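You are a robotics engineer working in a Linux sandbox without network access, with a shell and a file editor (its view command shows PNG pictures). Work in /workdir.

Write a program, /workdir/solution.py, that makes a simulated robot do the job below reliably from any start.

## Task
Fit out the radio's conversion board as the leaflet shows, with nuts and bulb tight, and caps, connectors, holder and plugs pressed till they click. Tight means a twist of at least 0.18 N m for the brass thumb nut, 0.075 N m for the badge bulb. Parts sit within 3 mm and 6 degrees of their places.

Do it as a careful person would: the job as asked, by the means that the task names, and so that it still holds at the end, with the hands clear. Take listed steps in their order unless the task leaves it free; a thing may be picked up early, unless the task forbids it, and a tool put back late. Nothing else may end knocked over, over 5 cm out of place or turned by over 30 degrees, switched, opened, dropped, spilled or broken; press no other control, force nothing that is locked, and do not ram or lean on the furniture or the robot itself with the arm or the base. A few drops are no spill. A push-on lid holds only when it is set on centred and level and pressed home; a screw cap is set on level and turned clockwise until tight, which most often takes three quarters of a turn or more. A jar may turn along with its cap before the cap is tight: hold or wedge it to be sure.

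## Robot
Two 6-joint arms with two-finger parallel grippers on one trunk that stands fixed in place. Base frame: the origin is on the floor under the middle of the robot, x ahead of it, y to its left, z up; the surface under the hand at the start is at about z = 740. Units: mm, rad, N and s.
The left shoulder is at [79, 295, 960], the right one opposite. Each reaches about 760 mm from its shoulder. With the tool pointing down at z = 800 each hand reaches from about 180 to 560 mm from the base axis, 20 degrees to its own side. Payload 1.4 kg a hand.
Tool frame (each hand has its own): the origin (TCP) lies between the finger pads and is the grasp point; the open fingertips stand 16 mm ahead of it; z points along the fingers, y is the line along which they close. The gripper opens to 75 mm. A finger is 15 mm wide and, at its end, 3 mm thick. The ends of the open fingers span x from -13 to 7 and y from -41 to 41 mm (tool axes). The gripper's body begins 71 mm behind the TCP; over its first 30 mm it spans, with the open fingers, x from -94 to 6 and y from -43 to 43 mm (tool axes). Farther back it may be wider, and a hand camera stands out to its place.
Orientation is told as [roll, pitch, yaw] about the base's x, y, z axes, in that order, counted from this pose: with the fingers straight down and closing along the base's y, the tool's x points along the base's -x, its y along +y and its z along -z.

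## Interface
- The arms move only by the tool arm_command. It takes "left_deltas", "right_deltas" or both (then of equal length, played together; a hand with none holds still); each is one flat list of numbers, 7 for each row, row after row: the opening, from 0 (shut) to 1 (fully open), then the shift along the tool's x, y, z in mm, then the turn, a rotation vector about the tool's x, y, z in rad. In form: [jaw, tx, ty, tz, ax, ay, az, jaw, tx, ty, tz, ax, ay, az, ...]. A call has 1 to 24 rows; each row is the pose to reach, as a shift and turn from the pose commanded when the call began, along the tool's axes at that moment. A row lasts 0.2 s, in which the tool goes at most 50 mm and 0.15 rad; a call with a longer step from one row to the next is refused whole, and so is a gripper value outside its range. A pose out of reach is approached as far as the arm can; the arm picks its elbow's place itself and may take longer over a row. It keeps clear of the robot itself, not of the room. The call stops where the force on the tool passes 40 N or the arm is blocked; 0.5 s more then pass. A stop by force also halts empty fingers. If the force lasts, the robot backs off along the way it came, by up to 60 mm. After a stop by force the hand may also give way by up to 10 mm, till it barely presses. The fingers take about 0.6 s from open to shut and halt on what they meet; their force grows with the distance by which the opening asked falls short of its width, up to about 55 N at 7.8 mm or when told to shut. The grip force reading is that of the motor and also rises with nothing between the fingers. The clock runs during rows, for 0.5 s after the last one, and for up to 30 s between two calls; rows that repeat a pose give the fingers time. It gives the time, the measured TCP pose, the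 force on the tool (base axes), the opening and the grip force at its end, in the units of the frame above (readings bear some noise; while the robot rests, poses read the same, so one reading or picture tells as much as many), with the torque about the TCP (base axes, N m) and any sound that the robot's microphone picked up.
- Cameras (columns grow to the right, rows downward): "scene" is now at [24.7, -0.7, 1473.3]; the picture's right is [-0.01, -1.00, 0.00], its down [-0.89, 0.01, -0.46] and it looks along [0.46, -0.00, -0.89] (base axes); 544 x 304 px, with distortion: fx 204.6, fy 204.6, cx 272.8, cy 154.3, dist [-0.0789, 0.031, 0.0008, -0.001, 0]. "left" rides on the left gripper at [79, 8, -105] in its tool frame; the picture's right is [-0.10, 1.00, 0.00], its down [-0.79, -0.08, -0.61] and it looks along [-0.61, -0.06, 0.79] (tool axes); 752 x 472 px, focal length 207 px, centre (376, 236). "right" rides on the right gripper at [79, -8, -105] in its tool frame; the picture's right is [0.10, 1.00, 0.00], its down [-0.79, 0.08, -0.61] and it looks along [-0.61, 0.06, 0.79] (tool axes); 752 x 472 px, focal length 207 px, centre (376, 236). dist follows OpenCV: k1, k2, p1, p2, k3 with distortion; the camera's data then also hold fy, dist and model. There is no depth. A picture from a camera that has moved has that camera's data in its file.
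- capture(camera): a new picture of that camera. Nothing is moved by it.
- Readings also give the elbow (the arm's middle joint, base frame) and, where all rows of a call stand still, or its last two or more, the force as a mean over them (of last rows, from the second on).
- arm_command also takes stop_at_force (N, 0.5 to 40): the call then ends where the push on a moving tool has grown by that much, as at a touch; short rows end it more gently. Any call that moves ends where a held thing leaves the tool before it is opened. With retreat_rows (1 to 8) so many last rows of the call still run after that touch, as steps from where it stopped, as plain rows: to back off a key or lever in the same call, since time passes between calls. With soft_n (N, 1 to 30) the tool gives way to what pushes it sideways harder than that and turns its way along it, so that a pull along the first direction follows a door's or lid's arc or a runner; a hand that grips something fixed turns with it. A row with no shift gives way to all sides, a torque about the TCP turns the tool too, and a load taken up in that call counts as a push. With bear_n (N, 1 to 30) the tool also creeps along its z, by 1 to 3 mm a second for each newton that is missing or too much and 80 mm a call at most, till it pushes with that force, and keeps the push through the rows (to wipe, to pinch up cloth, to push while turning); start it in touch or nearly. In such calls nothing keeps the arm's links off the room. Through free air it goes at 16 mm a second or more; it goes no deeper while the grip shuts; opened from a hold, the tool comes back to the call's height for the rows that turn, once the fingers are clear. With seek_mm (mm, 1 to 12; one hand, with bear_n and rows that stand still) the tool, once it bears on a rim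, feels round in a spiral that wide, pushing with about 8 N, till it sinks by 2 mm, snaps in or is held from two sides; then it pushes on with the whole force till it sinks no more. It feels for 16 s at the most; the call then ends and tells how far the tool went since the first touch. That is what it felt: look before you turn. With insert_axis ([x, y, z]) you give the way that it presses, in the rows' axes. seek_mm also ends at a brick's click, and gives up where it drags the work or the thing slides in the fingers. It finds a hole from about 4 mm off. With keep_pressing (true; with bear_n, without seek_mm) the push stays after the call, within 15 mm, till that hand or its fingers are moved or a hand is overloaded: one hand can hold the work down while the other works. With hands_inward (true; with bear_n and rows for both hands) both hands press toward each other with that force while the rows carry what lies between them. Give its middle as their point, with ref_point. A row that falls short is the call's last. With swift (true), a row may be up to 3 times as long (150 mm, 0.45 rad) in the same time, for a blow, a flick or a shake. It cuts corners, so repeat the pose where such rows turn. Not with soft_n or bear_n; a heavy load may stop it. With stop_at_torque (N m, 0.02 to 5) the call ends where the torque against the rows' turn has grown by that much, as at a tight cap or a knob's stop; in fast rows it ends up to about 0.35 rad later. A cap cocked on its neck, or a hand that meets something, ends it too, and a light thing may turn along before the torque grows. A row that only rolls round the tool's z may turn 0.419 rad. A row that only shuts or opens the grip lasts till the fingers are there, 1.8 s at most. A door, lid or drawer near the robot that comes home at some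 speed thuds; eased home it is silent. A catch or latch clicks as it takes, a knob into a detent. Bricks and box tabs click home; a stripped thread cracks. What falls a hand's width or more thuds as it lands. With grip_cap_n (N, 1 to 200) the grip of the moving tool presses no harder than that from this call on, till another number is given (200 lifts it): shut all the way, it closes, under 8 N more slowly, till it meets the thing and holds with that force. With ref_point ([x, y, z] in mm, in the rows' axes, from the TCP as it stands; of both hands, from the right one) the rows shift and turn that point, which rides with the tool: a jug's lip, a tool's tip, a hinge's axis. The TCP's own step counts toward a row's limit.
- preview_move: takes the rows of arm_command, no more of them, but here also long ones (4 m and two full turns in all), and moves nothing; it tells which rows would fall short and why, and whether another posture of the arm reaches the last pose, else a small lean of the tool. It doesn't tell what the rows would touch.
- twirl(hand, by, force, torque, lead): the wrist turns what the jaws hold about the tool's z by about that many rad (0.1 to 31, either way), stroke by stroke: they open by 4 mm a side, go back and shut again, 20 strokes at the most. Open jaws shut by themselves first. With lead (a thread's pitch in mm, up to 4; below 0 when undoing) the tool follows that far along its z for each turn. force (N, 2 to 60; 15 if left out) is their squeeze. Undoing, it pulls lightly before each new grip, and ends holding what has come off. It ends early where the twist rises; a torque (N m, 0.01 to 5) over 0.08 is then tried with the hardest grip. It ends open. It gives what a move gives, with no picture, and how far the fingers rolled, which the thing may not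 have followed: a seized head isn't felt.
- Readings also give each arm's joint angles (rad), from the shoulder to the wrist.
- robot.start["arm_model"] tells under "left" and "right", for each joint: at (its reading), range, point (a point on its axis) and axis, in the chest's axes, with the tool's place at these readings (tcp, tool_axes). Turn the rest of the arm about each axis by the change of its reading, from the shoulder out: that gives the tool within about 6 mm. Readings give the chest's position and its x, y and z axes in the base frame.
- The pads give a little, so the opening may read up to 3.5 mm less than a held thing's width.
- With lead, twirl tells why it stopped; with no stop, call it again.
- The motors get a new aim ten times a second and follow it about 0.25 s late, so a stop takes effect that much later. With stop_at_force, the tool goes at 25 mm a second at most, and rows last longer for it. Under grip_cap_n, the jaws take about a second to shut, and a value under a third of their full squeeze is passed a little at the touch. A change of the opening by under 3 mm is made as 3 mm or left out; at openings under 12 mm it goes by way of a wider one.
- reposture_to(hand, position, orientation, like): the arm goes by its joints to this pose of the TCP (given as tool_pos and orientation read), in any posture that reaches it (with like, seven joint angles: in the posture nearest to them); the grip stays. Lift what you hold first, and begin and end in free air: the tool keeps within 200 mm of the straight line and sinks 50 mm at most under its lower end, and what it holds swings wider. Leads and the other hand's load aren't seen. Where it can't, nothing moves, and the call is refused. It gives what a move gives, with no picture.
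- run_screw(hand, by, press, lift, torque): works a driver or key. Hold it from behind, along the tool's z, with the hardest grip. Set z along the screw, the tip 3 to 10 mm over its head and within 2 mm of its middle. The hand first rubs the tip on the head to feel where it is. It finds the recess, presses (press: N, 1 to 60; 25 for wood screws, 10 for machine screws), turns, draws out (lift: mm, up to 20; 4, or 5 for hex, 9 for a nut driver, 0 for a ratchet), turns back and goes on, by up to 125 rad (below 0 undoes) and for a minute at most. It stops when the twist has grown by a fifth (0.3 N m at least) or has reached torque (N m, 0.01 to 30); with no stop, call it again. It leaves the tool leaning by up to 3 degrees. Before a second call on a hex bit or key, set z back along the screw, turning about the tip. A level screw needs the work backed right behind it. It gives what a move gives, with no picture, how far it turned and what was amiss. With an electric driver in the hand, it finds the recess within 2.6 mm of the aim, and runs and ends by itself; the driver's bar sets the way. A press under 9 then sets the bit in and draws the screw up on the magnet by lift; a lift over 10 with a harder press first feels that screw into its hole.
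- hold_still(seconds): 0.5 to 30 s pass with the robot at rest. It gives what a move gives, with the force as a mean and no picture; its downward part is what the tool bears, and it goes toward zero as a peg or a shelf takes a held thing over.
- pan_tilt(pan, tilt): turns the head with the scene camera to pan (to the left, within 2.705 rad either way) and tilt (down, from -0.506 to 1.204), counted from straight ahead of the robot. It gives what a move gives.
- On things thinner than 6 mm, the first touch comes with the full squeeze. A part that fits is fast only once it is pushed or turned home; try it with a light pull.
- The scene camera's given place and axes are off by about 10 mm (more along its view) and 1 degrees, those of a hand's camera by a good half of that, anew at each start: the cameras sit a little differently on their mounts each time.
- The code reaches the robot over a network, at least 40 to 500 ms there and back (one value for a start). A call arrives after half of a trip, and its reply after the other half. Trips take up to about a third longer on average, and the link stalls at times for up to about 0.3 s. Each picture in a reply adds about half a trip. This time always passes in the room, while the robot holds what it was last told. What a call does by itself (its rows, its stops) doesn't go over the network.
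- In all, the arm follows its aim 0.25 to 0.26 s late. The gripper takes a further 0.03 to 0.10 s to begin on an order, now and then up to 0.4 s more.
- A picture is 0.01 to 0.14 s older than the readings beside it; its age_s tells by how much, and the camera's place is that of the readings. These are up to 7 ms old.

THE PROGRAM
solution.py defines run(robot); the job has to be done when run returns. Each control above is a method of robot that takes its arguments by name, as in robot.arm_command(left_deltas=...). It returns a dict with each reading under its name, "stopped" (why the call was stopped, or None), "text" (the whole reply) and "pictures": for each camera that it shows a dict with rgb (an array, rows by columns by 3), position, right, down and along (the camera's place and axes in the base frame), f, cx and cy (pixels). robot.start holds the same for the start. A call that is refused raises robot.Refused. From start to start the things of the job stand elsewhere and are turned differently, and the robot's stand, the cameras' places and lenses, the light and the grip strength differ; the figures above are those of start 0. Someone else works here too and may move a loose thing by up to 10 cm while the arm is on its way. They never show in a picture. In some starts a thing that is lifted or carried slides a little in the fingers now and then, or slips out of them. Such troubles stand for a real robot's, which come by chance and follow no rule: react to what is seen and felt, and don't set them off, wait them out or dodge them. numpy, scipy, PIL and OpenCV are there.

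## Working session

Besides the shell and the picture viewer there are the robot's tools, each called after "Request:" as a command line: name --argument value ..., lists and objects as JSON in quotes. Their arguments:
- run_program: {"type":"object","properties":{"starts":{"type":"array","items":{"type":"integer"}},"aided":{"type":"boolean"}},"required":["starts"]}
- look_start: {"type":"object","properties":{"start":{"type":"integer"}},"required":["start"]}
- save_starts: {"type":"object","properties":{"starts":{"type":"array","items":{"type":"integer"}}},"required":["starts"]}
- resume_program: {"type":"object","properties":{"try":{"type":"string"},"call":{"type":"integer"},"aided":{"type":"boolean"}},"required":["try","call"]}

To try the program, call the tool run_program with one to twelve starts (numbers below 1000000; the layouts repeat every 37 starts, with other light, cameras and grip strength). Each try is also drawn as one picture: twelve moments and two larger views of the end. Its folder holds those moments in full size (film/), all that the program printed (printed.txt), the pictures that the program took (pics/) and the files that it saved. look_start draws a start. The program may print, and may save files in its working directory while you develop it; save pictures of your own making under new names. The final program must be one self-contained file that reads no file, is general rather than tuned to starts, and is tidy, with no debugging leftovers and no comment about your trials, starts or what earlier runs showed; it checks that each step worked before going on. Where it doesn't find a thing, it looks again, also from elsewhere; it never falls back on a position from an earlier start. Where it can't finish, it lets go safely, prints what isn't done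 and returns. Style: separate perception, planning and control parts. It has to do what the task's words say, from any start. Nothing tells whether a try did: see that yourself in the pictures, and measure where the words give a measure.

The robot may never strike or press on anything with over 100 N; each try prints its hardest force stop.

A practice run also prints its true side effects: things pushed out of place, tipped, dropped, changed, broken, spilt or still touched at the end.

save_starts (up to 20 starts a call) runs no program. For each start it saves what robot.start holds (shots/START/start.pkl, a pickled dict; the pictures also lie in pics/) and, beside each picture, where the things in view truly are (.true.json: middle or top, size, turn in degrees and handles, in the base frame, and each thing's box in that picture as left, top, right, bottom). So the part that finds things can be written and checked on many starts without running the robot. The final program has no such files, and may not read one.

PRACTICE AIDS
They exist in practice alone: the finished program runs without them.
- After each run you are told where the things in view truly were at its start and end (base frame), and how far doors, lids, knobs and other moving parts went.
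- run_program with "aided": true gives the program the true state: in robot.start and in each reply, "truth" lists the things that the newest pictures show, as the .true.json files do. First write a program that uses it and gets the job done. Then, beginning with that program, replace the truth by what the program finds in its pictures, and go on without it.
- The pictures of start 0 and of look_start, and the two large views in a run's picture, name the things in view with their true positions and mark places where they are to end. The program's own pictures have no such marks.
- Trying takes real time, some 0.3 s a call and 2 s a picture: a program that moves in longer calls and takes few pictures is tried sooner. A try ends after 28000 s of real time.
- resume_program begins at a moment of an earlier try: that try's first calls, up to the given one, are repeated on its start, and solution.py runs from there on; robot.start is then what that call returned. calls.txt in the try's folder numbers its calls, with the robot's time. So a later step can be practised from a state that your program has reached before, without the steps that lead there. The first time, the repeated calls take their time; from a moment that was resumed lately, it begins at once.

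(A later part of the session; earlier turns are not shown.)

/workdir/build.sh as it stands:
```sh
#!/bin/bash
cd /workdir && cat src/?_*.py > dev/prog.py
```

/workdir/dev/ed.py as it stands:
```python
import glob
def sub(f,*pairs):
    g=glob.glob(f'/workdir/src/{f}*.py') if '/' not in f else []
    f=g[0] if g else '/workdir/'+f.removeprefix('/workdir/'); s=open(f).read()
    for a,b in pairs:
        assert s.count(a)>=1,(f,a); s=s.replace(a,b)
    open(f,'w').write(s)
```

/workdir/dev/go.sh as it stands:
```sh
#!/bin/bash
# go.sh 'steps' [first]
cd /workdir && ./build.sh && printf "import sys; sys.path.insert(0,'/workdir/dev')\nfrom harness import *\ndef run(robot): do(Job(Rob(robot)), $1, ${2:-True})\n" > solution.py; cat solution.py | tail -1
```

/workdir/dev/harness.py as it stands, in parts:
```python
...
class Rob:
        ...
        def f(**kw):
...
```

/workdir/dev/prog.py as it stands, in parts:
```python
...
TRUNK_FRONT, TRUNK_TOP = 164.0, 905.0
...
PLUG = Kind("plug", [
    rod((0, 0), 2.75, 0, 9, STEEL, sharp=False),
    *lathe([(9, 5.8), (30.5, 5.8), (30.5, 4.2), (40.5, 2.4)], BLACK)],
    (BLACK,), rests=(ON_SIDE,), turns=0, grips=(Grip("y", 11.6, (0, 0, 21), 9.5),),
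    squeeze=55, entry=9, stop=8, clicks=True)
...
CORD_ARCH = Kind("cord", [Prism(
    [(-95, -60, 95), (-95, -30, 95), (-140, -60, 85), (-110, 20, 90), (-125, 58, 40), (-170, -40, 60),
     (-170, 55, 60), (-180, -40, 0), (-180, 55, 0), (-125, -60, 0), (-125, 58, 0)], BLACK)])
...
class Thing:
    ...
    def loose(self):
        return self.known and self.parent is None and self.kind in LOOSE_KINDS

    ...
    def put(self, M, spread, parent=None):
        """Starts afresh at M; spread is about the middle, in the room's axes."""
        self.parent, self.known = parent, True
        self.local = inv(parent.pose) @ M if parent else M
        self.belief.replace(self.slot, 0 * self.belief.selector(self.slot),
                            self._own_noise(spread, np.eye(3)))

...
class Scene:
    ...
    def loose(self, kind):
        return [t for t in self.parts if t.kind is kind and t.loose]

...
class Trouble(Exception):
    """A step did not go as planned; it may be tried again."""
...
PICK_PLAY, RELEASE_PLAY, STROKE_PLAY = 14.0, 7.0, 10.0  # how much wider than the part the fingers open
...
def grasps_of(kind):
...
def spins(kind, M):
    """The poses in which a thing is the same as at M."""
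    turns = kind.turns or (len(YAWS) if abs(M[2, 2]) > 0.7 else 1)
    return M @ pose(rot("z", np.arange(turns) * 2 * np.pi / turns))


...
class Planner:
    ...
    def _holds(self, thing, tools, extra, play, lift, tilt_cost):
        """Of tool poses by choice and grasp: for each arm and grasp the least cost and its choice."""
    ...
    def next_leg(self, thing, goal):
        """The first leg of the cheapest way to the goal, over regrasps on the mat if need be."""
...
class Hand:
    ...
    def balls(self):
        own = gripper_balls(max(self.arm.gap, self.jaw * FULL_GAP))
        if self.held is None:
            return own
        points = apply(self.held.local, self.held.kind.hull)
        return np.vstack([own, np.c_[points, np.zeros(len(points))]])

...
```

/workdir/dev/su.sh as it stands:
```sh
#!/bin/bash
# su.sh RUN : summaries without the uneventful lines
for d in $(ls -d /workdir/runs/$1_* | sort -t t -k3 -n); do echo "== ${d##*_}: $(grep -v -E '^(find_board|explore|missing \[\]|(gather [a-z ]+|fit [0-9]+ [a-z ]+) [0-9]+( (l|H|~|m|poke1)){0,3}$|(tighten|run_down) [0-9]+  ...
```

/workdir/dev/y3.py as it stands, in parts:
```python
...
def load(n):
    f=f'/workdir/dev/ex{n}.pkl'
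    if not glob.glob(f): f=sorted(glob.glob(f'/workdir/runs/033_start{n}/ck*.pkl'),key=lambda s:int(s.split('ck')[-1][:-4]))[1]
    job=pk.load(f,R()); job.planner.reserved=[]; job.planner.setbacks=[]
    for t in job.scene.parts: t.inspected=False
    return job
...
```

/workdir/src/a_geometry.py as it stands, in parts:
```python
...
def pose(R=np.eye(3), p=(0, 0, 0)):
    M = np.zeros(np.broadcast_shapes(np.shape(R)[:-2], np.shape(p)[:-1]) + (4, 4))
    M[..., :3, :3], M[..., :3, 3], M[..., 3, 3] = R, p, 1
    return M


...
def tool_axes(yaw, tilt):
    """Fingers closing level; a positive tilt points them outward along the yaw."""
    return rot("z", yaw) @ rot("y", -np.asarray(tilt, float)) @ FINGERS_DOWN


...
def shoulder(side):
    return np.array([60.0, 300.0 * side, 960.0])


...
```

```bash
cd /workdir/dev && python - <<'E'
import ed
ed.sub('b_mo',('TRUNK_FRONT, TRUNK_TOP = 164.0, 905.0','TRUNK_FRONT, TRUNK_TOP, SHOULDER_RADIUS = 170.0, 905.0, 80.0'))
ed.sub('f_pl',
('''        room = np.minimum((np.maximum(x - TRUNK_FRONT, z - TRUNK_TOP) - balls[:, 3]).min(1), self.FAR)
''','''        body = np.minimum(np.maximum(x - TRUNK_FRONT, z - TRUNK_TOP),
                          np.hypot(x - shoulder(1)[0], abs(y) - shoulder(1)[1]) - SHOULDER_RADIUS)
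        room = np.minimum(0.6 * (body - balls[:, 3]).min(1), self.FAR)
'''))
ed.sub('g_co',
('tool_axes(0.7 * self.arm.side, 0), (270,','tool_axes(0.7 * self.arm.side, 0.12), (285,'),
('''        self.aim = self.told if reply["stopped"] else aims[-1]
        if reply["stopped"] and''','''        behind = "short by" in reply["text"] and norm((self.told - aims[-1])[:3, 3]) > 35 and not self.bears
        self.aim = self.told if reply["stopped"] or behind else aims[-1]
        if behind:
            raise Trouble("the arm falls short")
        if reply["stopped"] and'''))
E
cd .. && ./build.sh && cd dev && cat > c10.py <<'E'
from harness import *
import glob
class R: start=None; n=0
for run in sys.argv[1:]:
  cks=sorted(glob.glob(f'/workdir/runs/{run}/ck*.pkl'),key=lambda f:int(f.split('ck')[-1][:-4]))
  job=pk.load(cks[1],R()); sc=job.scene; pl=job.planner; print(run,sc.board.pose[:2,3].round())
  for i,p in enumerate(job.places):
    if not sc.loose(p.kind): continue
    t=sc.loose(p.kind)[0]
    try:
        l=pl.next_leg(t,p.pose); 
        g=grasps_of(p.kind); goals=spins(p.kind,p.pose); put,end=pl._holds(t,goals[:,None]@g.tool,0,RELEASE_PLAY,p.kind.entry+p.kind.approach,p.kind.tilt_cost)
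        print(i,p.kind.name,'put %.2f'%put.min(),'final' if l.lean is not None else 'haul' if l.width is None else 'via',end='; ')
    except Trouble as e: print(i,'TROUBLE',e)
    t.put(p.pose,[1,1,1,.01,.01,.01],p.host); p.part=t
    if p.kind is PLUG: pl.reserved=[CORD_ARCH]
  print()
E
python c10.py 033_start12 2>&1 | tail -5
```

```text
                   ~~~~~~~~~~~~~~^^^^^^^^^^^^^^^^^^^^^^^^^^^
  File "/workdir/dev/prog.py", line 1561, in clearance
    for kind, M in obstacles + [(kind, self.scene.board.pose) for kind in self.reserved]:
                                                                          ^^^^^^^^^^^^^
AttributeError: 'Planner' object has no attribute 'reserved'
```

```bash
cd /workdir/dev && sed -i 's/pl=job.planner; print/pl=job.planner; pl.reserved=[]; print/' c10.py && python c10.py 033_start12 036_start3 036_start15 2>&1 | tail -12
```

```text
033_start12 [372. -18.]
0 spacer put 0.22 final; 1 spacer put 0.23 via; 2 spacer put 0.22 final; 3 spacer put 0.22 final; 5 cap put 0.20 via; 6 cap put 0.21 via; 7 cap put 0.20 via; 8 cap put 0.20 via; Traceback (most recent call last):
  File "/workdir/dev/c10.py", line 11, in <module>
    l=pl.next_leg(t,p.pose);
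                    ^^^^^^
  File "/workdir/dev/prog.py", line 2456, in pose
    return self.host.pose @ pose(p=self.at)
           ^^^^^^^^^^^^^^
AttributeError: 'NoneType' object has no attribute 'pose'
```

```bash
cd /workdir/dev && sed -i 's/    if not sc.loose(p.kind): continue/    if not sc.loose(p.kind): sc.spare(p.kind).put(p.kind.resting(p.kind.rests[0],(500,-350)),Scene.AT_REST)/' c10.py && python c10.py 033_start12 036_start3 036_start15 2>&1 | tail -12
```

```text
033_start12 [372. -18.]
0 spacer put 0.22 final; 1 spacer put 0.23 via; 2 spacer put 0.22 final; 3 spacer put 0.22 final; 4 amplifier put 0.01 final; 5 cap put 0.20 via; 6 cap put 0.21 via; 7 cap put 0.20 via; 8 cap put 0.20 via; 9 terminal block put 0.16 haul; 10 terminal block put 0.16 via; 11 power supply put 0.22 final; 12 clamp bar put 0.27 final; 13 thumb nut put 0.10 final; 14 thumb nut put 0.07 final; 15 plug put 0.03 final; 16 lever connector put 0.18 final; 17 lever connector put 0.17 final; 18 lamp holder put 0.02 haul; 19 bulb put 0.02 via; 
036_start3 [523.  46.]
0 spacer put 0.32 final; 1 spacer put 0.49 final; 2 spacer put 0.64 via; 3 spacer put 0.71 final; 4 amplifier put 0.27 final; 5 cap put 0.29 haul; 6 cap put 0.44 via; 7 cap put 0.63 via; 8 cap put 0.69 via; 9 terminal block put 1.18 via; 10 terminal block put 1.54 via; 11 power supply put 0.33 haul; 12 clamp bar put 0.44 final; 13 thumb nut put 0.10 final; 14 thumb nut put 0.24 final; 15 plug put 0.31 via; 16 lever connector put 0.60 final; 17 lever connector put 0.50 via; 18 lamp holder put 0.03 haul; 19 bulb put 0.03 via; 
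036_start15 [570. -33.]
0 spacer put 0.33 final; 1 spacer put 0.58 final; 2 spacer put 0.26 final; 3 spacer put 0.32 final; 4 amplifier put 0.23 final; 5 cap put 0.30 via; 6 cap put 0.56 via; 7 cap put 0.23 via; 8 TROUBLE the cap is out of reach
9 terminal block put 0.48 via; 10 terminal block put 0.47 via; 11 power supply put inf haul; 12 clamp bar put 1.20 final; 13 thumb nut put 0.99 final; 14 thumb nut put 0.47 final; 15 plug put 0.14 via; 16 lever connector put 0.27 final; 17 lever connector put 0.23 via; 18 lamp holder put 0.37 via; 19 bulb put 0.39 via; 
```

```bash
cd /workdir && dev/go.sh 'range(20)' "'g'" && python -m pyflakes dev/prog.py 2>&1 | head; df -h . | tail -1; du -sh runs
```

```text
def run(robot): do(Job(Rob(robot)), range(20), 'g')
python3.13: No module named pyflakes
/dev/vda        252G  9.7G   72G  12% /
7.8G	runs
```

Request:
run_program --starts '[112,113,115,116,117,118,119,120,122,123,124,126]'

```text
start 112: the program ran to its end; ended at 2035 s after 1198 calls; force stops 0; side effects: none; picture: runs/038_start112/film.png
truly, at the start (base frame, mm): conversion board middle [569.0, 34.0, 778.0], turned -89.0 degrees; red amplifier module middle [636.0, -179.0, 751.0], turned -80.0 degrees; white spacer middle [394.0, -225.0, 747.0], turned -48.0 degrees; white spacer middle [646.0, -331.0, 747.0], turned -163.0 degrees; white spacer middle [448.0, -179.0, 747.0], turned -62.0 degrees; white spacer middle [485.0, -363.0, 747.0], turned 74.0 degrees; black power supply middle [568.0, 251.0, 756.0], turned 132.0 degrees; wooden clamp bar middle [441.0, 408.0, 746.0], turned -151.0 degrees; black post cap middle [514.0, -170.0, 746.0], turned -27.0 degrees; black post cap middle [523.0, -237.0, 746.0], turned 89.0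 degrees; black post cap middle [524.0, -291.0, 746.0], turned 164.0 degrees; green terminal block middle [605.0, -368.0, 746.0], turned -16.0 degrees; green terminal block middle [467.0, -241.0, 746.0], turned 80.0 degrees; brass thumb nut middle [722.0, 373.0, 747.0], turned -151.0 degrees; brass thumb nut middle [392.0, 202.0, 747.0], turned 50.0 degrees; green lever connector middle [434.0, 113.0, 747.0], turned -170.0 degrees
truly, at the end (base frame, mm): conversion board middle [568.0, 33.0, 778.0], turned -90.0 degrees; red amplifier module middle [524.0, 95.0, 780.0], turned -90.0 degrees; black power supply middle [621.0, 95.0, 771.0], turned -90.0 degrees; wooden clamp bar middle [620.0, 91.0, 793.0], turned -90.0 degrees; green terminal block middle [497.0, 77.0, 782.0], turned -89.0 degrees; green terminal block middle [497.0, 113.0, 782.0], turned 91.0 degrees; brass thumb nut middle [586.0, 91.0, 806.0], turned -8.0 degrees; brass thumb nut middle [654.0, 91.0, 807.0], turned 118.0 degrees; green lever connector middle [516.0, -11.0, 762.0], turned -90.0 degrees; green lever connector middle [516.0, -67.0, 762.0], turned 90.0 degrees; badge lamp holder middle [618.0, -53.0, 779.0], turned 168.0 degrees; badge bulb middle [618.0, -53.0, 810.0], turned 164.0 degrees; supply plug middle [523.0, 137.0, 793.0], turned -22.0 degrees; brown test lead middle [425.0, -558.0, 743.0]; brown test plug middle [408.0, -644.0, 746.0], turned 0.0 degrees; brown test plug middle [442.0, -644.0, 746.0], turned 0.0 degrees

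start 113: the program ran to its end; ended at 1762 s after 1079 calls; force stops 0; side effects: none; picture: runs/038_start113/film.png
truly, at the start (base frame, mm): conversion board middle [507.0, 99.0, 778.0], turned -91.0 degrees; red amplifier module middle [617.0, -139.0, 751.0], turned -87.0 degrees; white spacer middle [421.0, -234.0, 747.0], turned 134.0 degrees; white spacer middle [439.0, -360.0, 747.0], turned 123.0 degrees; white spacer middle [499.0, -309.0, 747.0], turned -22.0 degrees; black power supply middle [653.0, 340.0, 756.0], turned -91.0 degrees; wooden clamp bar middle [430.0, 295.0, 746.0], turned 81.0 degrees; black post cap middle [477.0, -144.0, 746.0], turned -44.0 degrees; black post cap middle [445.0, -65.0, 746.0], turned -15.0 degrees; black post cap middle [674.0, -278.0, 746.0], turned -24.0 degrees; black post cap middle [512.0, -78.0, 746.0], turned -13.0 degrees; green terminal block middle [484.0, -252.0, 746.0], turned 80.0 degrees; green terminal block middle [332.0, -247.0, 746.0], turned 106.0 degrees; brass thumb nut middle [644.0, 120.0, 747.0], turned 120.0 degrees; brass thumb nut middle [357.0, 186.0, 747.0], turned -179.0 degrees; green lever connector middle [338.0, 341.0, 747.0], turned -123.0 degrees
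truly, at the end (base frame, mm): conversion board middle [507.0, 100.0, 778.0], turned -92.0 degrees; red amplifier module middle [465.0, 163.0, 780.0], turned -91.0 degrees; white spacer middle [496.0, 113.0, 762.0], turned 149.0 degrees; white spacer middle [432.0, 115.0, 762.0], turned -177.0 degrees; black power supply middle [562.0, 161.0, 771.0], turned -92.0 degrees; wooden clamp bar middle [561.0, 157.0, 793.0], turned 88.0 degrees; black post cap middle [435.0, 213.0, 778.0], turned 87.0 degrees; black post cap middle [499.0, 211.0, 778.0], turned 95.0 degrees; black post cap middle [432.0, 115.0, 778.0], turned 166.0 degrees; black post cap middle [496.0, 113.0, 778.0], turned 84.0 degrees; green terminal block middle [439.0, 182.0, 782.0], turned 88.0 degrees; green terminal block middle [438.0, 146.0, 782.0], turned -91.0 degrees; brass thumb nut middle [595.0, 155.0, 806.0], turned -77.0 degrees; brass thumb nut middle [527.0, 157.0, 806.0], turned 117.0 degrees; green lever connector middle [452.0, 1.0, 762.0], turned -92.0 degrees; green lever connector middle [454.0, 57.0, 762.0], turned 88.0 degrees

start 115: the program ran to its end; ended at 2166 s after 1329 calls; force stops 0; side effects: none; picture: runs/038_start115/film.png
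truly, at the start (base frame, mm): conversion board middle [562.0, 125.0, 778.0], turned -92.0 degrees; red amplifier module middle [716.0, -184.0, 751.0], turned 92.0 degrees; white spacer middle [583.0, -147.0, 747.0], turned 96.0 degrees; white spacer middle [429.0, 172.0, 747.0], turned -111.0 degrees; white spacer middle [480.0, -222.0, 747.0], turned -7.0 degrees; white spacer middle [485.0, -59.0, 747.0], turned 171.0 degrees; black power supply middle [678.0, 337.0, 756.0], turned -108.0 degrees; wooden clamp bar middle [453.0, 396.0, 746.0], turned -133.0 degrees; black post cap middle [417.0, -36.0, 746.0], turned -80.0 degrees; black post cap middle [445.0, -220.0, 746.0], turned 41.0 degrees; black post cap middle [436.0, -167.0, 746.0], turned 68.0 degrees; black post cap middle [407.0, -95.0, 746.0], turned -7.0 degrees; green terminal block middle [523.0, -261.0, 746.0], turned -23.0 degrees; green terminal block middle [378.0, 105.0, 746.0], turned 101.0 degrees; brass thumb nut middle [706.0, 182.0, 747.0], turned -130.0 degrees; brass thumb nut middle [409.0, 220.0, 747.0], turned -114.0 degrees
truly, at the end (base frame, mm): conversion board middle [562.0, 126.0, 778.0], turned -91.0 degrees; red amplifier module middle [519.0, 189.0, 780.0], turned -91.0 degrees; white spacer middle [551.0, 140.0, 762.0], turned -34.0 degrees; black power supply middle [615.0, 186.0, 771.0], turned -92.0 degrees; wooden clamp bar middle [616.0, 183.0, 793.0], turned -91.0 degrees; black post cap middle [553.0, 237.0, 778.0], turned 101.0 degrees; black post cap middle [550.0, 139.0, 778.0], turned 162.0 degrees; green terminal block middle [492.0, 171.0, 782.0], turned 90.0 degrees; green terminal block middle [493.0, 207.0, 782.0], turned -91.0 degrees; brass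 thumb nut middle [581.0, 183.0, 806.0], turned 75.0 degrees; brass thumb nut middle [649.0, 181.0, 806.0], turned -160.0 degrees; green lever connector middle [507.0, 27.0, 762.0], turned -91.0 degrees; green lever connector middle [509.0, 83.0, 762.0], turned 88.0 degrees; badge lamp holder middle [610.0, 38.0, 779.0], turned 110.0 degrees; badge bulb middle [610.0, 38.0, 810.0], turned 139.0 degrees; supply plug middle [520.0, 231.0, 793.0], turned -164.0 degrees

start 116: the program ran to its end; ended at 1723 s after 1080 calls; force stops 0; side effects: none; picture: runs/038_start116/film.png
truly, at the start (base frame, mm): conversion board middle [475.0, -20.0, 778.0], turned -90.0 degrees; red amplifier module middle [423.0, -431.0, 751.0], turned 86.0 degrees; white spacer middle [500.0, -227.0, 747.0], turned 137.0 degrees; white spacer middle [603.0, -141.0, 747.0], turned 140.0 degrees; white spacer middle [353.0, -358.0, 747.0], turned 109.0 degrees; white spacer middle [325.0, -230.0, 747.0], turned -125.0 degrees; black power supply middle [638.0, 276.0, 756.0], turned 79.0 degrees; wooden clamp bar middle [547.0, 179.0, 746.0], turned -78.0 degrees; black post cap middle [394.0, -248.0, 746.0], turned -152.0 degrees; black post cap middle [456.0, -216.0, 746.0], turned 95.0 degrees; black post cap middle [399.0, -213.0, 746.0], turned 160.0 degrees; green terminal block middle [306.0, -392.0, 746.0], turned -88.0 degrees; green terminal block middle [505.0, -175.0, 746.0], turned 1.0 degrees; brass thumb nut middle [511.0, 233.0, 747.0], turned -166.0 degrees; brass thumb nut middle [272.0, 68.0, 747.0], turned 112.0 degrees; green lever connector middle [420.0, 208.0, 747.0], turned 112.0 degrees
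truly, at the end (base frame, mm): conversion board middle [476.0, -19.0, 778.0], turned -90.0 degrees; red amplifier module middle [431.0, 44.0, 780.0], turned -90.0 degrees; white spacer middle [400.0, -6.0, 762.0], turned 171.0 degrees; black power supply middle [528.0, 44.0, 771.0], turned -90.0 degrees; wooden clamp bar middle [528.0, 39.0, 793.0], turned -90.0 degrees; black post cap middle [400.0, -6.0, 778.0], turned -60.0 degrees; black post cap middle [464.0, -6.0, 778.0], turned 70.0 degrees; green terminal block middle [404.0, 26.0, 782.0], turned 91.0 degrees; green terminal block middle [404.0, 62.0, 782.0], turned -91.0 degrees; brass thumb nut middle [494.0, 39.0, 806.0], turned 77.0 degrees; brass thumb nut middle [562.0, 39.0, 806.0], turned -80.0 degrees; green lever connector middle [424.0, -63.0, 762.0], turned 90.0 degrees; green lever connector middle [424.0, -119.0, 762.0], turned 90.0 degrees; badge lamp holder middle [526.0, -105.0, 779.0], turned 96.0 degrees; badge bulb middle [526.0, -105.0, 810.0], turned -6.0 degrees; supply plug middle [431.0, 86.0, 794.0], turned 52.0 degrees

start 117: the program ran to its end; ended at 1828 s after 1071 calls; force stops 0; side effects: none; picture: runs/038_start117/film.png
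truly, at the start (base frame, mm): conversion board middle [537.0, 132.0, 778.0], turned -88.0 degrees; red amplifier module middle [542.0, -78.0, 751.0], turned -80.0 degrees; white spacer middle [451.0, -119.0, 747.0], turned -101.0 degrees; white spacer middle [468.0, -233.0, 747.0], turned 46.0 degrees; white spacer middle [417.0, -193.0, 747.0], turned -123.0 degrees; white spacer middle [412.0, -28.0, 747.0], turned 25.0 degrees; black power supply middle [563.0, 368.0, 756.0], turned -69.0 degrees; wooden clamp bar middle [468.0, 522.0, 746.0], turned 158.0 degrees; black post cap middle [430.0, -251.0, 746.0], turned -42.0 degrees; black post cap middle [350.0, -82.0, 746.0], turned -127.0 degrees; green terminal block middle [340.0, 160.0, 746.0], turned 18.0 degrees; green terminal block middle [697.0, -169.0, 746.0], turned 25.0 degrees; brass thumb nut middle [330.0, 221.0, 747.0], turned 74.0 degrees; brass thumb nut middle [418.0, 371.0, 747.0], turned 95.0 degrees; green lever connector middle [347.0, 288.0, 747.0], turned 172.0 degrees; green lever connector middle [399.0, 287.0, 747.0], turned -170.0 degrees
truly, at the end (base frame, mm): conversion board middle [537.0, 133.0, 778.0], turned -88.0 degrees; red amplifier module middle [491.0, 193.0, 780.0], turned -87.0 degrees; white spacer middle [525.0, 146.0, 762.0], turned -68.0 degrees; white spacer middle [461.0, 143.0, 762.0], turned -75.0 degrees; black power supply middle [587.0, 197.0, 771.0], turned -89.0 degrees; wooden clamp bar middle [588.0, 193.0, 793.0], turned 92.0 degrees; black post cap middle [525.0, 145.0, 778.0], turned -179.0 degrees; black post cap middle [461.0, 143.0, 778.0], turned -18.0 degrees; black post cap middle [521.0, 243.0, 778.0], turned 124.0 degrees; green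 terminal block middle [463.0, 210.0, 782.0], turned -88.0 degrees; green terminal block middle [465.0, 174.0, 782.0], turned 92.0 degrees; brass thumb nut middle [621.0, 194.0, 806.0], turned -134.0 degrees; brass thumb nut middle [553.0, 192.0, 806.0], turned -21.0 degrees; green lever connector middle [489.0, 31.0, 762.0], turned 91.0 degrees; green lever connector middle [487.0, 87.0, 762.0], turned -87.0 degrees; badge lamp holder middle [590.0, 49.0, 779.0], turned 44.0 degrees

start 118: the program ran to its end; ended at 2295 s after 1190 calls; force stops 0; side effects: none; picture: runs/038_start118/film.png
truly, at the start (base frame, mm): conversion board middle [507.0, 44.0, 778.0], turned -89.0 degrees; red amplifier module middle [757.0, -205.0, 751.0], turned 132.0 degrees; white spacer middle [537.0, -233.0, 747.0], turned 15.0 degrees; white spacer middle [485.0, -123.0, 747.0], turned -123.0 degrees; white spacer middle [406.0, -128.0, 747.0], turned 178.0 degrees; white spacer middle [653.0, 78.0, 747.0], turned -171.0 degrees; black power supply middle [648.0, 291.0, 756.0], turned -82.0 degrees; wooden clamp bar middle [340.0, 400.0, 746.0], turned 41.0 degrees; black post cap middle [575.0, -145.0, 746.0], turned -61.0 degrees; black post cap middle [350.0, -149.0, 746.0], turned -69.0 degrees; black post cap middle [505.0, -313.0, 746.0], turned 12.0 degrees; black post cap middle [380.0, -336.0, 746.0], turned -62.0 degrees; green terminal block middle [359.0, -191.0, 746.0], turned -27.0 degrees; green terminal block middle [362.0, -107.0, 746.0], turned 84.0 degrees; brass thumb nut middle [469.0, 208.0, 747.0], turned -78.0 degrees; brass thumb nut middle [359.0, 149.0, 747.0], turned 145.0 degrees
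truly, at the end (base frame, mm): conversion board middle [504.0, 47.0, 778.0], turned -86.0 degrees; red amplifier module middle [456.0, 107.0, 780.0], turned -86.0 degrees; white spacer middle [421.0, 153.0, 762.0], turned -118.0 degrees; white spacer middle [484.0, 157.0, 762.0], turned -106.0 degrees; black power supply middle [552.0, 114.0, 771.0], turned -87.0 degrees; wooden clamp bar middle [551.0, 109.0, 793.0], turned 94.0 degrees; black post cap middle [491.0, 59.0, 778.0], turned -88.0 degrees; black post cap middle [485.0, 157.0, 778.0], turned 94.0 degrees; black post cap middle [421.0, 153.0, 778.0], turned 171.0 degrees; black post cap middle [427.0, 55.0, 778.0], turned 153.0 degrees; green terminal block middle [430.0, 87.0, 782.0], turned -86.0 degrees; green terminal block middle [428.0, 123.0, 782.0], turned 95.0 degrees; brass thumb nut middle [518.0, 106.0, 806.0], turned -24.0 degrees; brass thumb nut middle [586.0, 110.0, 806.0], turned 164.0 degrees; green lever connector middle [458.0, -56.0, 762.0], turned -87.0 degrees; green lever connector middle [454.0, 0.0, 762.0], turned 94.0 degrees

start 119: the program ran to its end; ended at 2696 s after 1406 calls; force stops 0; side effects: none; picture: runs/038_start119/film.png
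truly, at the start (base frame, mm): conversion board middle [544.0, 40.0, 778.0], turned -94.0 degrees; red amplifier module middle [599.0, -186.0, 751.0], turned -83.0 degrees; white spacer middle [468.0, -241.0, 747.0], turned 61.0 degrees; white spacer middle [414.0, -243.0, 747.0], turned 46.0 degrees; white spacer middle [511.0, -128.0, 747.0], turned 131.0 degrees; black power supply middle [704.0, 335.0, 756.0], turned -97.0 degrees; wooden clamp bar middle [372.0, 88.0, 746.0], turned 178.0 degrees; black post cap middle [362.0, -225.0, 746.0], turned 81.0 degrees; black post cap middle [342.0, -127.0, 746.0], turned -21.0 degrees; black post cap middle [438.0, -194.0, 746.0], turned -9.0 degrees; black post cap middle [323.0, -182.0, 746.0], turned -164.0 degrees; green terminal block middle [371.0, -184.0, 746.0], turned -65.0 degrees; green terminal block middle [685.0, -242.0, 746.0], turned 105.0 degrees; brass thumb nut middle [625.0, 212.0, 747.0], turned -143.0 degrees; brass thumb nut middle [448.0, 328.0, 747.0], turned -156.0 degrees; green lever connector middle [478.0, 221.0, 747.0], turned -141.0 degrees
truly, at the end (base frame, mm): conversion board middle [515.0, 42.0, 778.0], turned -94.0 degrees; red amplifier module middle [475.0, 106.0, 780.0], turned -94.0 degrees; black power supply middle [571.0, 100.0, 771.0], turned -94.0 degrees; wooden clamp bar middle [571.0, 96.0, 793.0], turned -94.0 degrees; brass thumb nut middle [605.0, 94.0, 806.0], turned -167.0 degrees; brass thumb nut middle [537.0, 99.0, 806.0], turned 69.0 degrees; green lever connector middle [460.0, 1.0, 762.0], turned -93.0 degrees; green lever connector middle [457.0, -54.0, 762.0], turned -93.0 degrees; badge lamp holder middle [556.0, -44.0, 785.0], turned -101.0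 degrees; badge bulb middle [552.0, -40.0, 822.0], turned -82.0 degrees; brown test lead middle [375.0, -558.0, 743.0]; brown test plug middle [358.0, -644.0, 746.0], turned 0.0 degrees; green test lead middle [444.0, -558.0, 743.0]; brown test plug middle [392.0, -644.0, 746.0], turned 0.0 degrees; green test plug middle [427.0, -644.0, 746.0], turned 0.0 degrees; green test plug middle [461.0, -644.0, 746.0], turned 0.0 degrees
FAILED 19 no bulb is to be found

start 120: the program ran to its end; ended at 2153 s after 1163 calls; force stops 0; side effects: none; picture: runs/038_start120/film.png
truly, at the start (base frame, mm): conversion board middle [525.0, 30.0, 778.0], turned -90.0 degrees; red amplifier module middle [516.0, -354.0, 751.0], turned -76.0 degrees; white spacer middle [659.0, 128.0, 747.0], turned -172.0 degrees; white spacer middle [483.0, -140.0, 747.0], turned -116.0 degrees; white spacer middle [389.0, -194.0, 747.0], turned -94.0 degrees; black power supply middle [621.0, 285.0, 756.0], turned -84.0 degrees; wooden clamp bar middle [476.0, 440.0, 746.0], turned -158.0 degrees; black post cap middle [545.0, -207.0, 746.0], turned 149.0 degrees; black post cap middle [394.0, -253.0, 746.0], turned -147.0 degrees; black post cap middle [384.0, -125.0, 746.0], turned 168.0 degrees; green terminal block middle [442.0, -146.0, 746.0], turned -59.0 degrees; green terminal block middle [557.0, -152.0, 746.0], turned 24.0 degrees; brass thumb nut middle [463.0, 248.0, 747.0], turned 4.0 degrees; brass thumb nut middle [554.0, 209.0, 747.0], turned -97.0 degrees; green lever connector middle [381.0, 282.0, 747.0], turned -30.0 degrees; green lever connector middle [550.0, 274.0, 747.0], turned 136.0 degrees
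truly, at the end (base frame, mm): conversion board middle [526.0, 30.0, 778.0], turned -91.0 degrees; red amplifier module middle [482.0, 93.0, 780.0], turned -90.0 degrees; white spacer middle [514.0, 43.0, 762.0], turned -99.0 degrees; white spacer middle [450.0, 44.0, 762.0], turned 176.0 degrees; white spacer middle [451.0, 142.0, 762.0], turned -94.0 degrees; black power supply middle [579.0, 92.0, 771.0], turned -91.0 degrees; wooden clamp bar middle [579.0, 88.0, 793.0], turned -91.0 degrees; black post cap middle [514.0, 43.0, 778.0], turned -136.0 degrees; black post cap middle [451.0, 142.0, 778.0], turned -90.0 degrees; black post cap middle [450.0, 44.0, 778.0], turned -118.0 degrees; black post cap middle [515.0, 141.0, 778.0], turned 108.0 degrees; green terminal block middle [455.0, 75.0, 782.0], turned 89.0 degrees; green terminal block middle [456.0, 111.0, 782.0], turned 88.0 degrees; brass thumb nut middle [613.0, 87.0, 806.0], turned -24.0 degrees; brass thumb nut middle [545.0, 88.0, 806.0], turned 160.0 degrees; green lever connector middle [473.0, -69.0, 762.0], turned -91.0 degrees

start 122: the program ran to its end; ended at 1908 s after 1051 calls; force stops 0; side effects: none; picture: runs/038_start122/film.png
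truly, at the start (base frame, mm): conversion board middle [522.0, 127.0, 778.0], turned -91.0 degrees; red amplifier module middle [608.0, -196.0, 751.0], turned -34.0 degrees; white spacer middle [500.0, -33.0, 747.0], turned -67.0 degrees; white spacer middle [444.0, -200.0, 747.0], turned -9.0 degrees; white spacer middle [663.0, -7.0, 747.0], turned 44.0 degrees; white spacer middle [601.0, -87.0, 747.0], turned -30.0 degrees; black power supply middle [650.0, 382.0, 756.0], turned -86.0 degrees; wooden clamp bar middle [497.0, 359.0, 746.0], turned -59.0 degrees; black post cap middle [346.0, -165.0, 746.0], turned -101.0 degrees; black post cap middle [434.0, -30.0, 746.0], turned -44.0 degrees; black post cap middle [475.0, -74.0, 746.0], turned -13.0 degrees; green terminal block middle [368.0, -123.0, 746.0], turned 77.0 degrees; green terminal block middle [374.0, 202.0, 746.0], turned -71.0 degrees; brass thumb nut middle [373.0, 155.0, 747.0], turned 131.0 degrees; brass thumb nut middle [417.0, 376.0, 747.0], turned 110.0 degrees; green lever connector middle [363.0, 399.0, 747.0], turned -143.0 degrees
truly, at the end (base frame, mm): conversion board middle [522.0, 128.0, 778.0], turned -91.0 degrees; red amplifier module middle [480.0, 190.0, 780.0], turned -91.0 degrees; white spacer middle [447.0, 142.0, 762.0], turned 36.0 degrees; white spacer middle [511.0, 141.0, 762.0], turned 59.0 degrees; black power supply middle [575.0, 189.0, 771.0], turned -92.0 degrees; wooden clamp bar middle [575.0, 185.0, 793.0], turned -91.0 degrees; black post cap middle [447.0, 142.0, 778.0], turned 84.0 degrees; black post cap middle [512.0, 239.0, 778.0], turned 105.0 degrees; black post cap middle [448.0, 240.0, 778.0], turned 123.0 degrees; black post cap middle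 [511.0, 141.0, 778.0], turned -73.0 degrees; green terminal block middle [452.0, 173.0, 782.0], turned -90.0 degrees; green terminal block middle [453.0, 209.0, 782.0], turned -91.0 degrees; brass thumb nut middle [609.0, 184.0, 806.0], turned 161.0 degrees; brass thumb nut middle [541.0, 185.0, 806.0], turned 5.0 degrees; green lever connector middle [469.0, 29.0, 762.0], turned -91.0 degrees; green lever connector middle [470.0, 85.0, 762.0], turned 89.0 degrees

start 123: the program ran to its end; ended at 1762 s after 1034 calls; force stops 0; side effects: none; picture: runs/038_start123/film.png
truly, at the start (base frame, mm): conversion board middle [375.0, -20.0, 778.0], turned -90.0 degrees; red amplifier module middle [437.0, -291.0, 751.0], turned 112.0 degrees; white spacer middle [223.0, -235.0, 747.0], turned -135.0 degrees; white spacer middle [199.0, -419.0, 747.0], turned 37.0 degrees; white spacer middle [516.0, -217.0, 747.0], turned -143.0 degrees; black power supply middle [396.0, 237.0, 756.0], turned -96.0 degrees; wooden clamp bar middle [288.0, 253.0, 746.0], turned 178.0 degrees; black post cap middle [316.0, -214.0, 746.0], turned 88.0 degrees; black post cap middle [507.0, 47.0, 746.0], turned 1.0 degrees; black post cap middle [257.0, -448.0, 746.0], turned -108.0 degrees; black post cap middle [291.0, -317.0, 746.0], turned -56.0 degrees; green terminal block middle [510.0, -93.0, 746.0], turned -160.0 degrees; green terminal block middle [203.0, 21.0, 746.0], turned 117.0 degrees; brass thumb nut middle [192.0, 71.0, 747.0], turned 176.0 degrees; brass thumb nut middle [217.0, 340.0, 747.0], turned 91.0 degrees; green lever connector middle [524.0, 246.0, 747.0], turned -130.0 degrees
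truly, at the end (base frame, mm): conversion board middle [376.0, -19.0, 778.0], turned -90.0 degrees; red amplifier module middle [333.0, 43.0, 780.0], turned -90.0 degrees; white spacer middle [365.0, 92.0, 762.0], turned -114.0 degrees; black power supply middle [429.0, 43.0, 771.0], turned -91.0 degrees; wooden clamp bar middle [429.0, 38.0, 793.0], turned -90.0 degrees; black post cap middle [365.0, 92.0, 778.0], turned -106.0 degrees; green terminal block middle [306.0, 62.0, 782.0], turned -90.0 degrees; green terminal block middle [306.0, 26.0, 782.0], turned 90.0 degrees; brass thumb nut middle [395.0, 39.0, 806.0], turned -143.0 degrees; brass thumb nut middle [463.0, 38.0, 806.0], turned -59.0 degrees; green lever connector middle [324.0, -119.0, 762.0], turned 89.0 degrees; green lever connector middle [324.0, -63.0, 762.0], turned 90.0 degrees; badge lamp holder middle [426.0, -106.0, 779.0], turned 37.0 degrees; badge bulb middle [425.0, -106.0, 810.0], turned -67.0 degrees; green test lead middle [294.0, -608.0, 743.0]; brown test lead middle [225.0, -608.0, 743.0]

start 124: the program ran to its end; ended at 1941 s after 1186 calls; force stops 0; side effects: none; picture: runs/038_start124/film.png
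truly, at the start (base frame, mm): conversion board middle [498.0, -21.0, 778.0], turned -91.0 degrees; red amplifier module middle [618.0, -337.0, 751.0], turned 38.0 degrees; white spacer middle [412.0, -323.0, 747.0], turned 127.0 degrees; white spacer middle [485.0, -188.0, 747.0], turned 56.0 degrees; white spacer middle [393.0, -357.0, 747.0], turned 22.0 degrees; white spacer middle [352.0, -254.0, 747.0], turned -163.0 degrees; black power supply middle [547.0, 252.0, 756.0], turned 45.0 degrees; wooden clamp bar middle [372.0, 311.0, 746.0], turned 150.0 degrees; black post cap middle [407.0, -180.0, 746.0], turned -62.0 degrees; black post cap middle [535.0, -214.0, 746.0], turned 177.0 degrees; black post cap middle [319.0, -235.0, 746.0], turned -138.0 degrees; black post cap middle [347.0, -193.0, 746.0], turned 143.0 degrees; green terminal block middle [394.0, -244.0, 746.0], turned -81.0 degrees; green terminal block middle [456.0, -296.0, 746.0], turned -154.0 degrees; brass thumb nut middle [438.0, 255.0, 747.0], turned 76.0 degrees; brass thumb nut middle [278.0, 108.0, 747.0], turned -29.0 degrees
truly, at the end (base frame, mm): conversion board middle [497.0, -20.0, 778.0], turned -91.0 degrees; red amplifier module middle [453.0, 42.0, 780.0], turned -91.0 degrees; white spacer middle [422.0, 92.0, 762.0], turned -159.0 degrees; white spacer middle [421.0, -6.0, 762.0], turned 81.0 degrees; black power supply middle [549.0, 42.0, 771.0], turned -91.0 degrees; wooden clamp bar middle [550.0, 38.0, 796.0], turned 89.0 degrees; black post cap middle [485.0, -7.0, 778.0], turned 58.0 degrees; black post cap middle [421.0, -6.0, 778.0], turned 118.0 degrees; black post cap middle [422.0, 92.0, 778.0], turned -122.0 degrees; green terminal block middle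 [426.0, 25.0, 782.0], turned 89.0 degrees; green terminal block middle [427.0, 61.0, 782.0], turned 90.0 degrees; brass thumb nut middle [391.0, 247.0, 751.0], turned 36.0 degrees; brass thumb nut middle [584.0, 36.0, 805.0], turned 67.0 degrees; green lever connector middle [443.0, -120.0, 762.0], turned -91.0 degrees; green lever connector middle [444.0, -64.0, 762.0], turned 89.0 degrees; badge lamp holder middle [545.0, -107.0, 779.0], turned 66.0 degrees
FAILED 14 the thumb nut is not where it was

start 126: the program ran to its end; ended at 2622 s after 1451 calls; force stops 0; side effects: none; picture: runs/038_start126/film.png
truly, at the start (base frame, mm): conversion board middle [569.0, -34.0, 778.0], turned -87.0 degrees; red amplifier module middle [633.0, -288.0, 751.0], turned 167.0 degrees; white spacer middle [414.0, -167.0, 747.0], turned 11.0 degrees; white spacer middle [665.0, -375.0, 747.0], turned -22.0 degrees; white spacer middle [420.0, -286.0, 747.0], turned 165.0 degrees; black power supply middle [651.0, 215.0, 756.0], turned -97.0 degrees; wooden clamp bar middle [400.0, 0.0, 746.0], turned -104.0 degrees; black post cap middle [509.0, -217.0, 746.0], turned 49.0 degrees; black post cap middle [559.0, -415.0, 746.0], turned -58.0 degrees; green terminal block middle [394.0, -344.0, 746.0], turned -138.0 degrees; green terminal block middle [517.0, -427.0, 746.0], turned 130.0 degrees; brass thumb nut middle [399.0, 168.0, 747.0], turned 90.0 degrees; brass thumb nut middle [427.0, 104.0, 747.0], turned -41.0 degrees; green lever connector middle [515.0, 263.0, 747.0], turned 76.0 degrees; green lever connector middle [467.0, 378.0, 747.0], turned -53.0 degrees; badge lamp holder middle [465.0, -304.0, 753.0], turned -108.0 degrees
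truly, at the end (base frame, mm): conversion board middle [569.0, -35.0, 778.0], turned -88.0 degrees; red amplifier module middle [523.0, 25.0, 780.0], turned -88.0 degrees; white spacer middle [493.0, -25.0, 762.0], turned 40.0 degrees; white spacer middle [489.0, 73.0, 762.0], turned -163.0 degrees; black power supply middle [619.0, 29.0, 771.0], turned -89.0 degrees; wooden clamp bar middle [619.0, 25.0, 793.0], turned -88.0 degrees; black post cap middle [557.0, -23.0, 778.0], turned 136.0 degrees; black post cap middle [493.0, -25.0, 778.0], turned -132.0 degrees; black post cap middle [489.0, 73.0, 778.0], turned 2.0 degrees; green terminal block middle [495.0, 42.0, 782.0], turned 92.0 degrees; green terminal block middle [496.0, 6.0, 782.0], turned -88.0 degrees; brass thumb nut middle [585.0, 23.0, 806.0], turned 24.0 degrees; brass thumb nut middle [653.0, 26.0, 806.0], turned -37.0 degrees; green lever connector middle [519.0, -81.0, 762.0], turned 91.0 degrees; green lever connector middle [521.0, -137.0, 762.0], turned -88.0 degrees; badge lamp holder middle [622.0, -119.0, 779.0], turned -146.0 degrees
```

```bash
cd /workdir && dev/su.sh 038 900
```

```text
== start112: missing ['thumb nut'];complete 30 r s;clear_cord 11 power supply 527;14 thumb nut 697 m ~ m ~ m m m m [745: does not go in] l;cpu 113 calls 1198 left [];
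== start113: missing ['thumb nut'];complete 29 r r r r r s;11 power supply 501 H l ^;clear_cord 11 power supply 543 r r s;cpu 112 calls 1079 left [];
== start115: missing ['amplifier'];complete 29 r r r r s;4 amplifier 181 H l H l H l H l H l H l [273: cannot be turned the right way] H l H l H l H l H l H l [367: cannot be turned the right way] H ~ [379: : the held thing left the t] r r r r r r r r s l;11 power supply 730 H l ^;clear_cord 11 power supply 773 s;18 lamp holder 1156 l ~ ~ poke1;cpu 157 calls 1329 left [];
== start116: missing ['stand'];complete 31 r r;0 spacer 54 r r r;1 spacer 84 r;10 terminal block 391 l l [440: : the held thing left the to] s;11 power supply 471 CORD r H l H l ^;clear_cord 11 power supply 533;15 plug 824 l s l l;cpu 123 calls 1080 left [];
== start117: missing ['thumb nut'];complete 29 s;0 spacer 65 r;3 spacer 157 s;clear_cord 11 power supply 527 r r s;cpu 110 calls 1071 left [];
== start118: 4 amplifier 166 D D [194: has rolled away] s D H l;clear_cord 11 power supply 581 r s;15 plug 879 r s [898: is not where it was] s [909: is not where it was] r r r r s l s l ~;cpu 151 calls 1190 left [];
== start119: 3 spacer 111 m m m m m m [161: does not go in] l m;11 power supply 512 H l ^;clear_cord 11 power supply 561 s;18 lamp holder 960 l [984: is not where it was] s;19 bulb 1019 l m m m m m m [1090: does not go in] ~ l m m [1146: is not in its place] r [1186: no bulb is to be found] r [1230: no bulb is to be found] [1271: no bulb is to be found] r [1313: no bulb is to be found] r r [1357: no bulb is to be found] r r r [1403: no bulb is to be found];FAILED 19;cpu 189 calls 1406 left [19];
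== start120: complete 31 r s;0 spacer 70 r;11 power supply 483 H l ^;clear_cord 11 power supply 524 r r s;15 plug 834 [836: is not where it was] r s ~ l s l s l l s l;cpu 126 calls 1163 left [];
== start122: gather cap 29 D D H l;11 power supply 499 H l ^;clear_cord 11 power supply 543 r r s;13 thumb nut 578 r m;cpu 113 calls 1051 left [];
== start123: missing ['amplifier'];complete 29 r r s;gather thumb nut 68 H [77: no free path];clear_cord 11 power supply 525;14 thumb nut 636 s H l;cpu 146 calls 1034 left [];
== start124: 11 power supply 477 ^;clear_cord 11 power supply 502 s;13 thumb nut 532 r;14 thumb nut 629 r r r r r r r r [678: no thumb nut is to be found] r r r r [720: no thumb nut is to be found] r r [759: no thumb nut is to be found] r [796: no thumb nut is to be found] r r [835: no thumb nut is to be found] r r s m m m m m m [896: does not go in] l [908: is not where it was] s [931: is not where it was];FAILED 14;cpu 183 calls 1186 left [14];
== start126: missing ['stand'];complete 30 r r;gather cap 35 D [52: has rolled away];6 cap 220 D [239: has rolled away] l;8 cap 335 s D [354: has rolled away] s D [379: has rolled away] s [403: is not where it was] s [417: is not where it was] s H [463: the fingers do not get down round the cap] H l l;11 power supply 642 H l ^;clear_cord 11 power supply 688 s;15 plug 1087 H l l r s l s l r s l;19 bulb 1365 m m m m ~;cpu 170 calls 1451 left [];
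```

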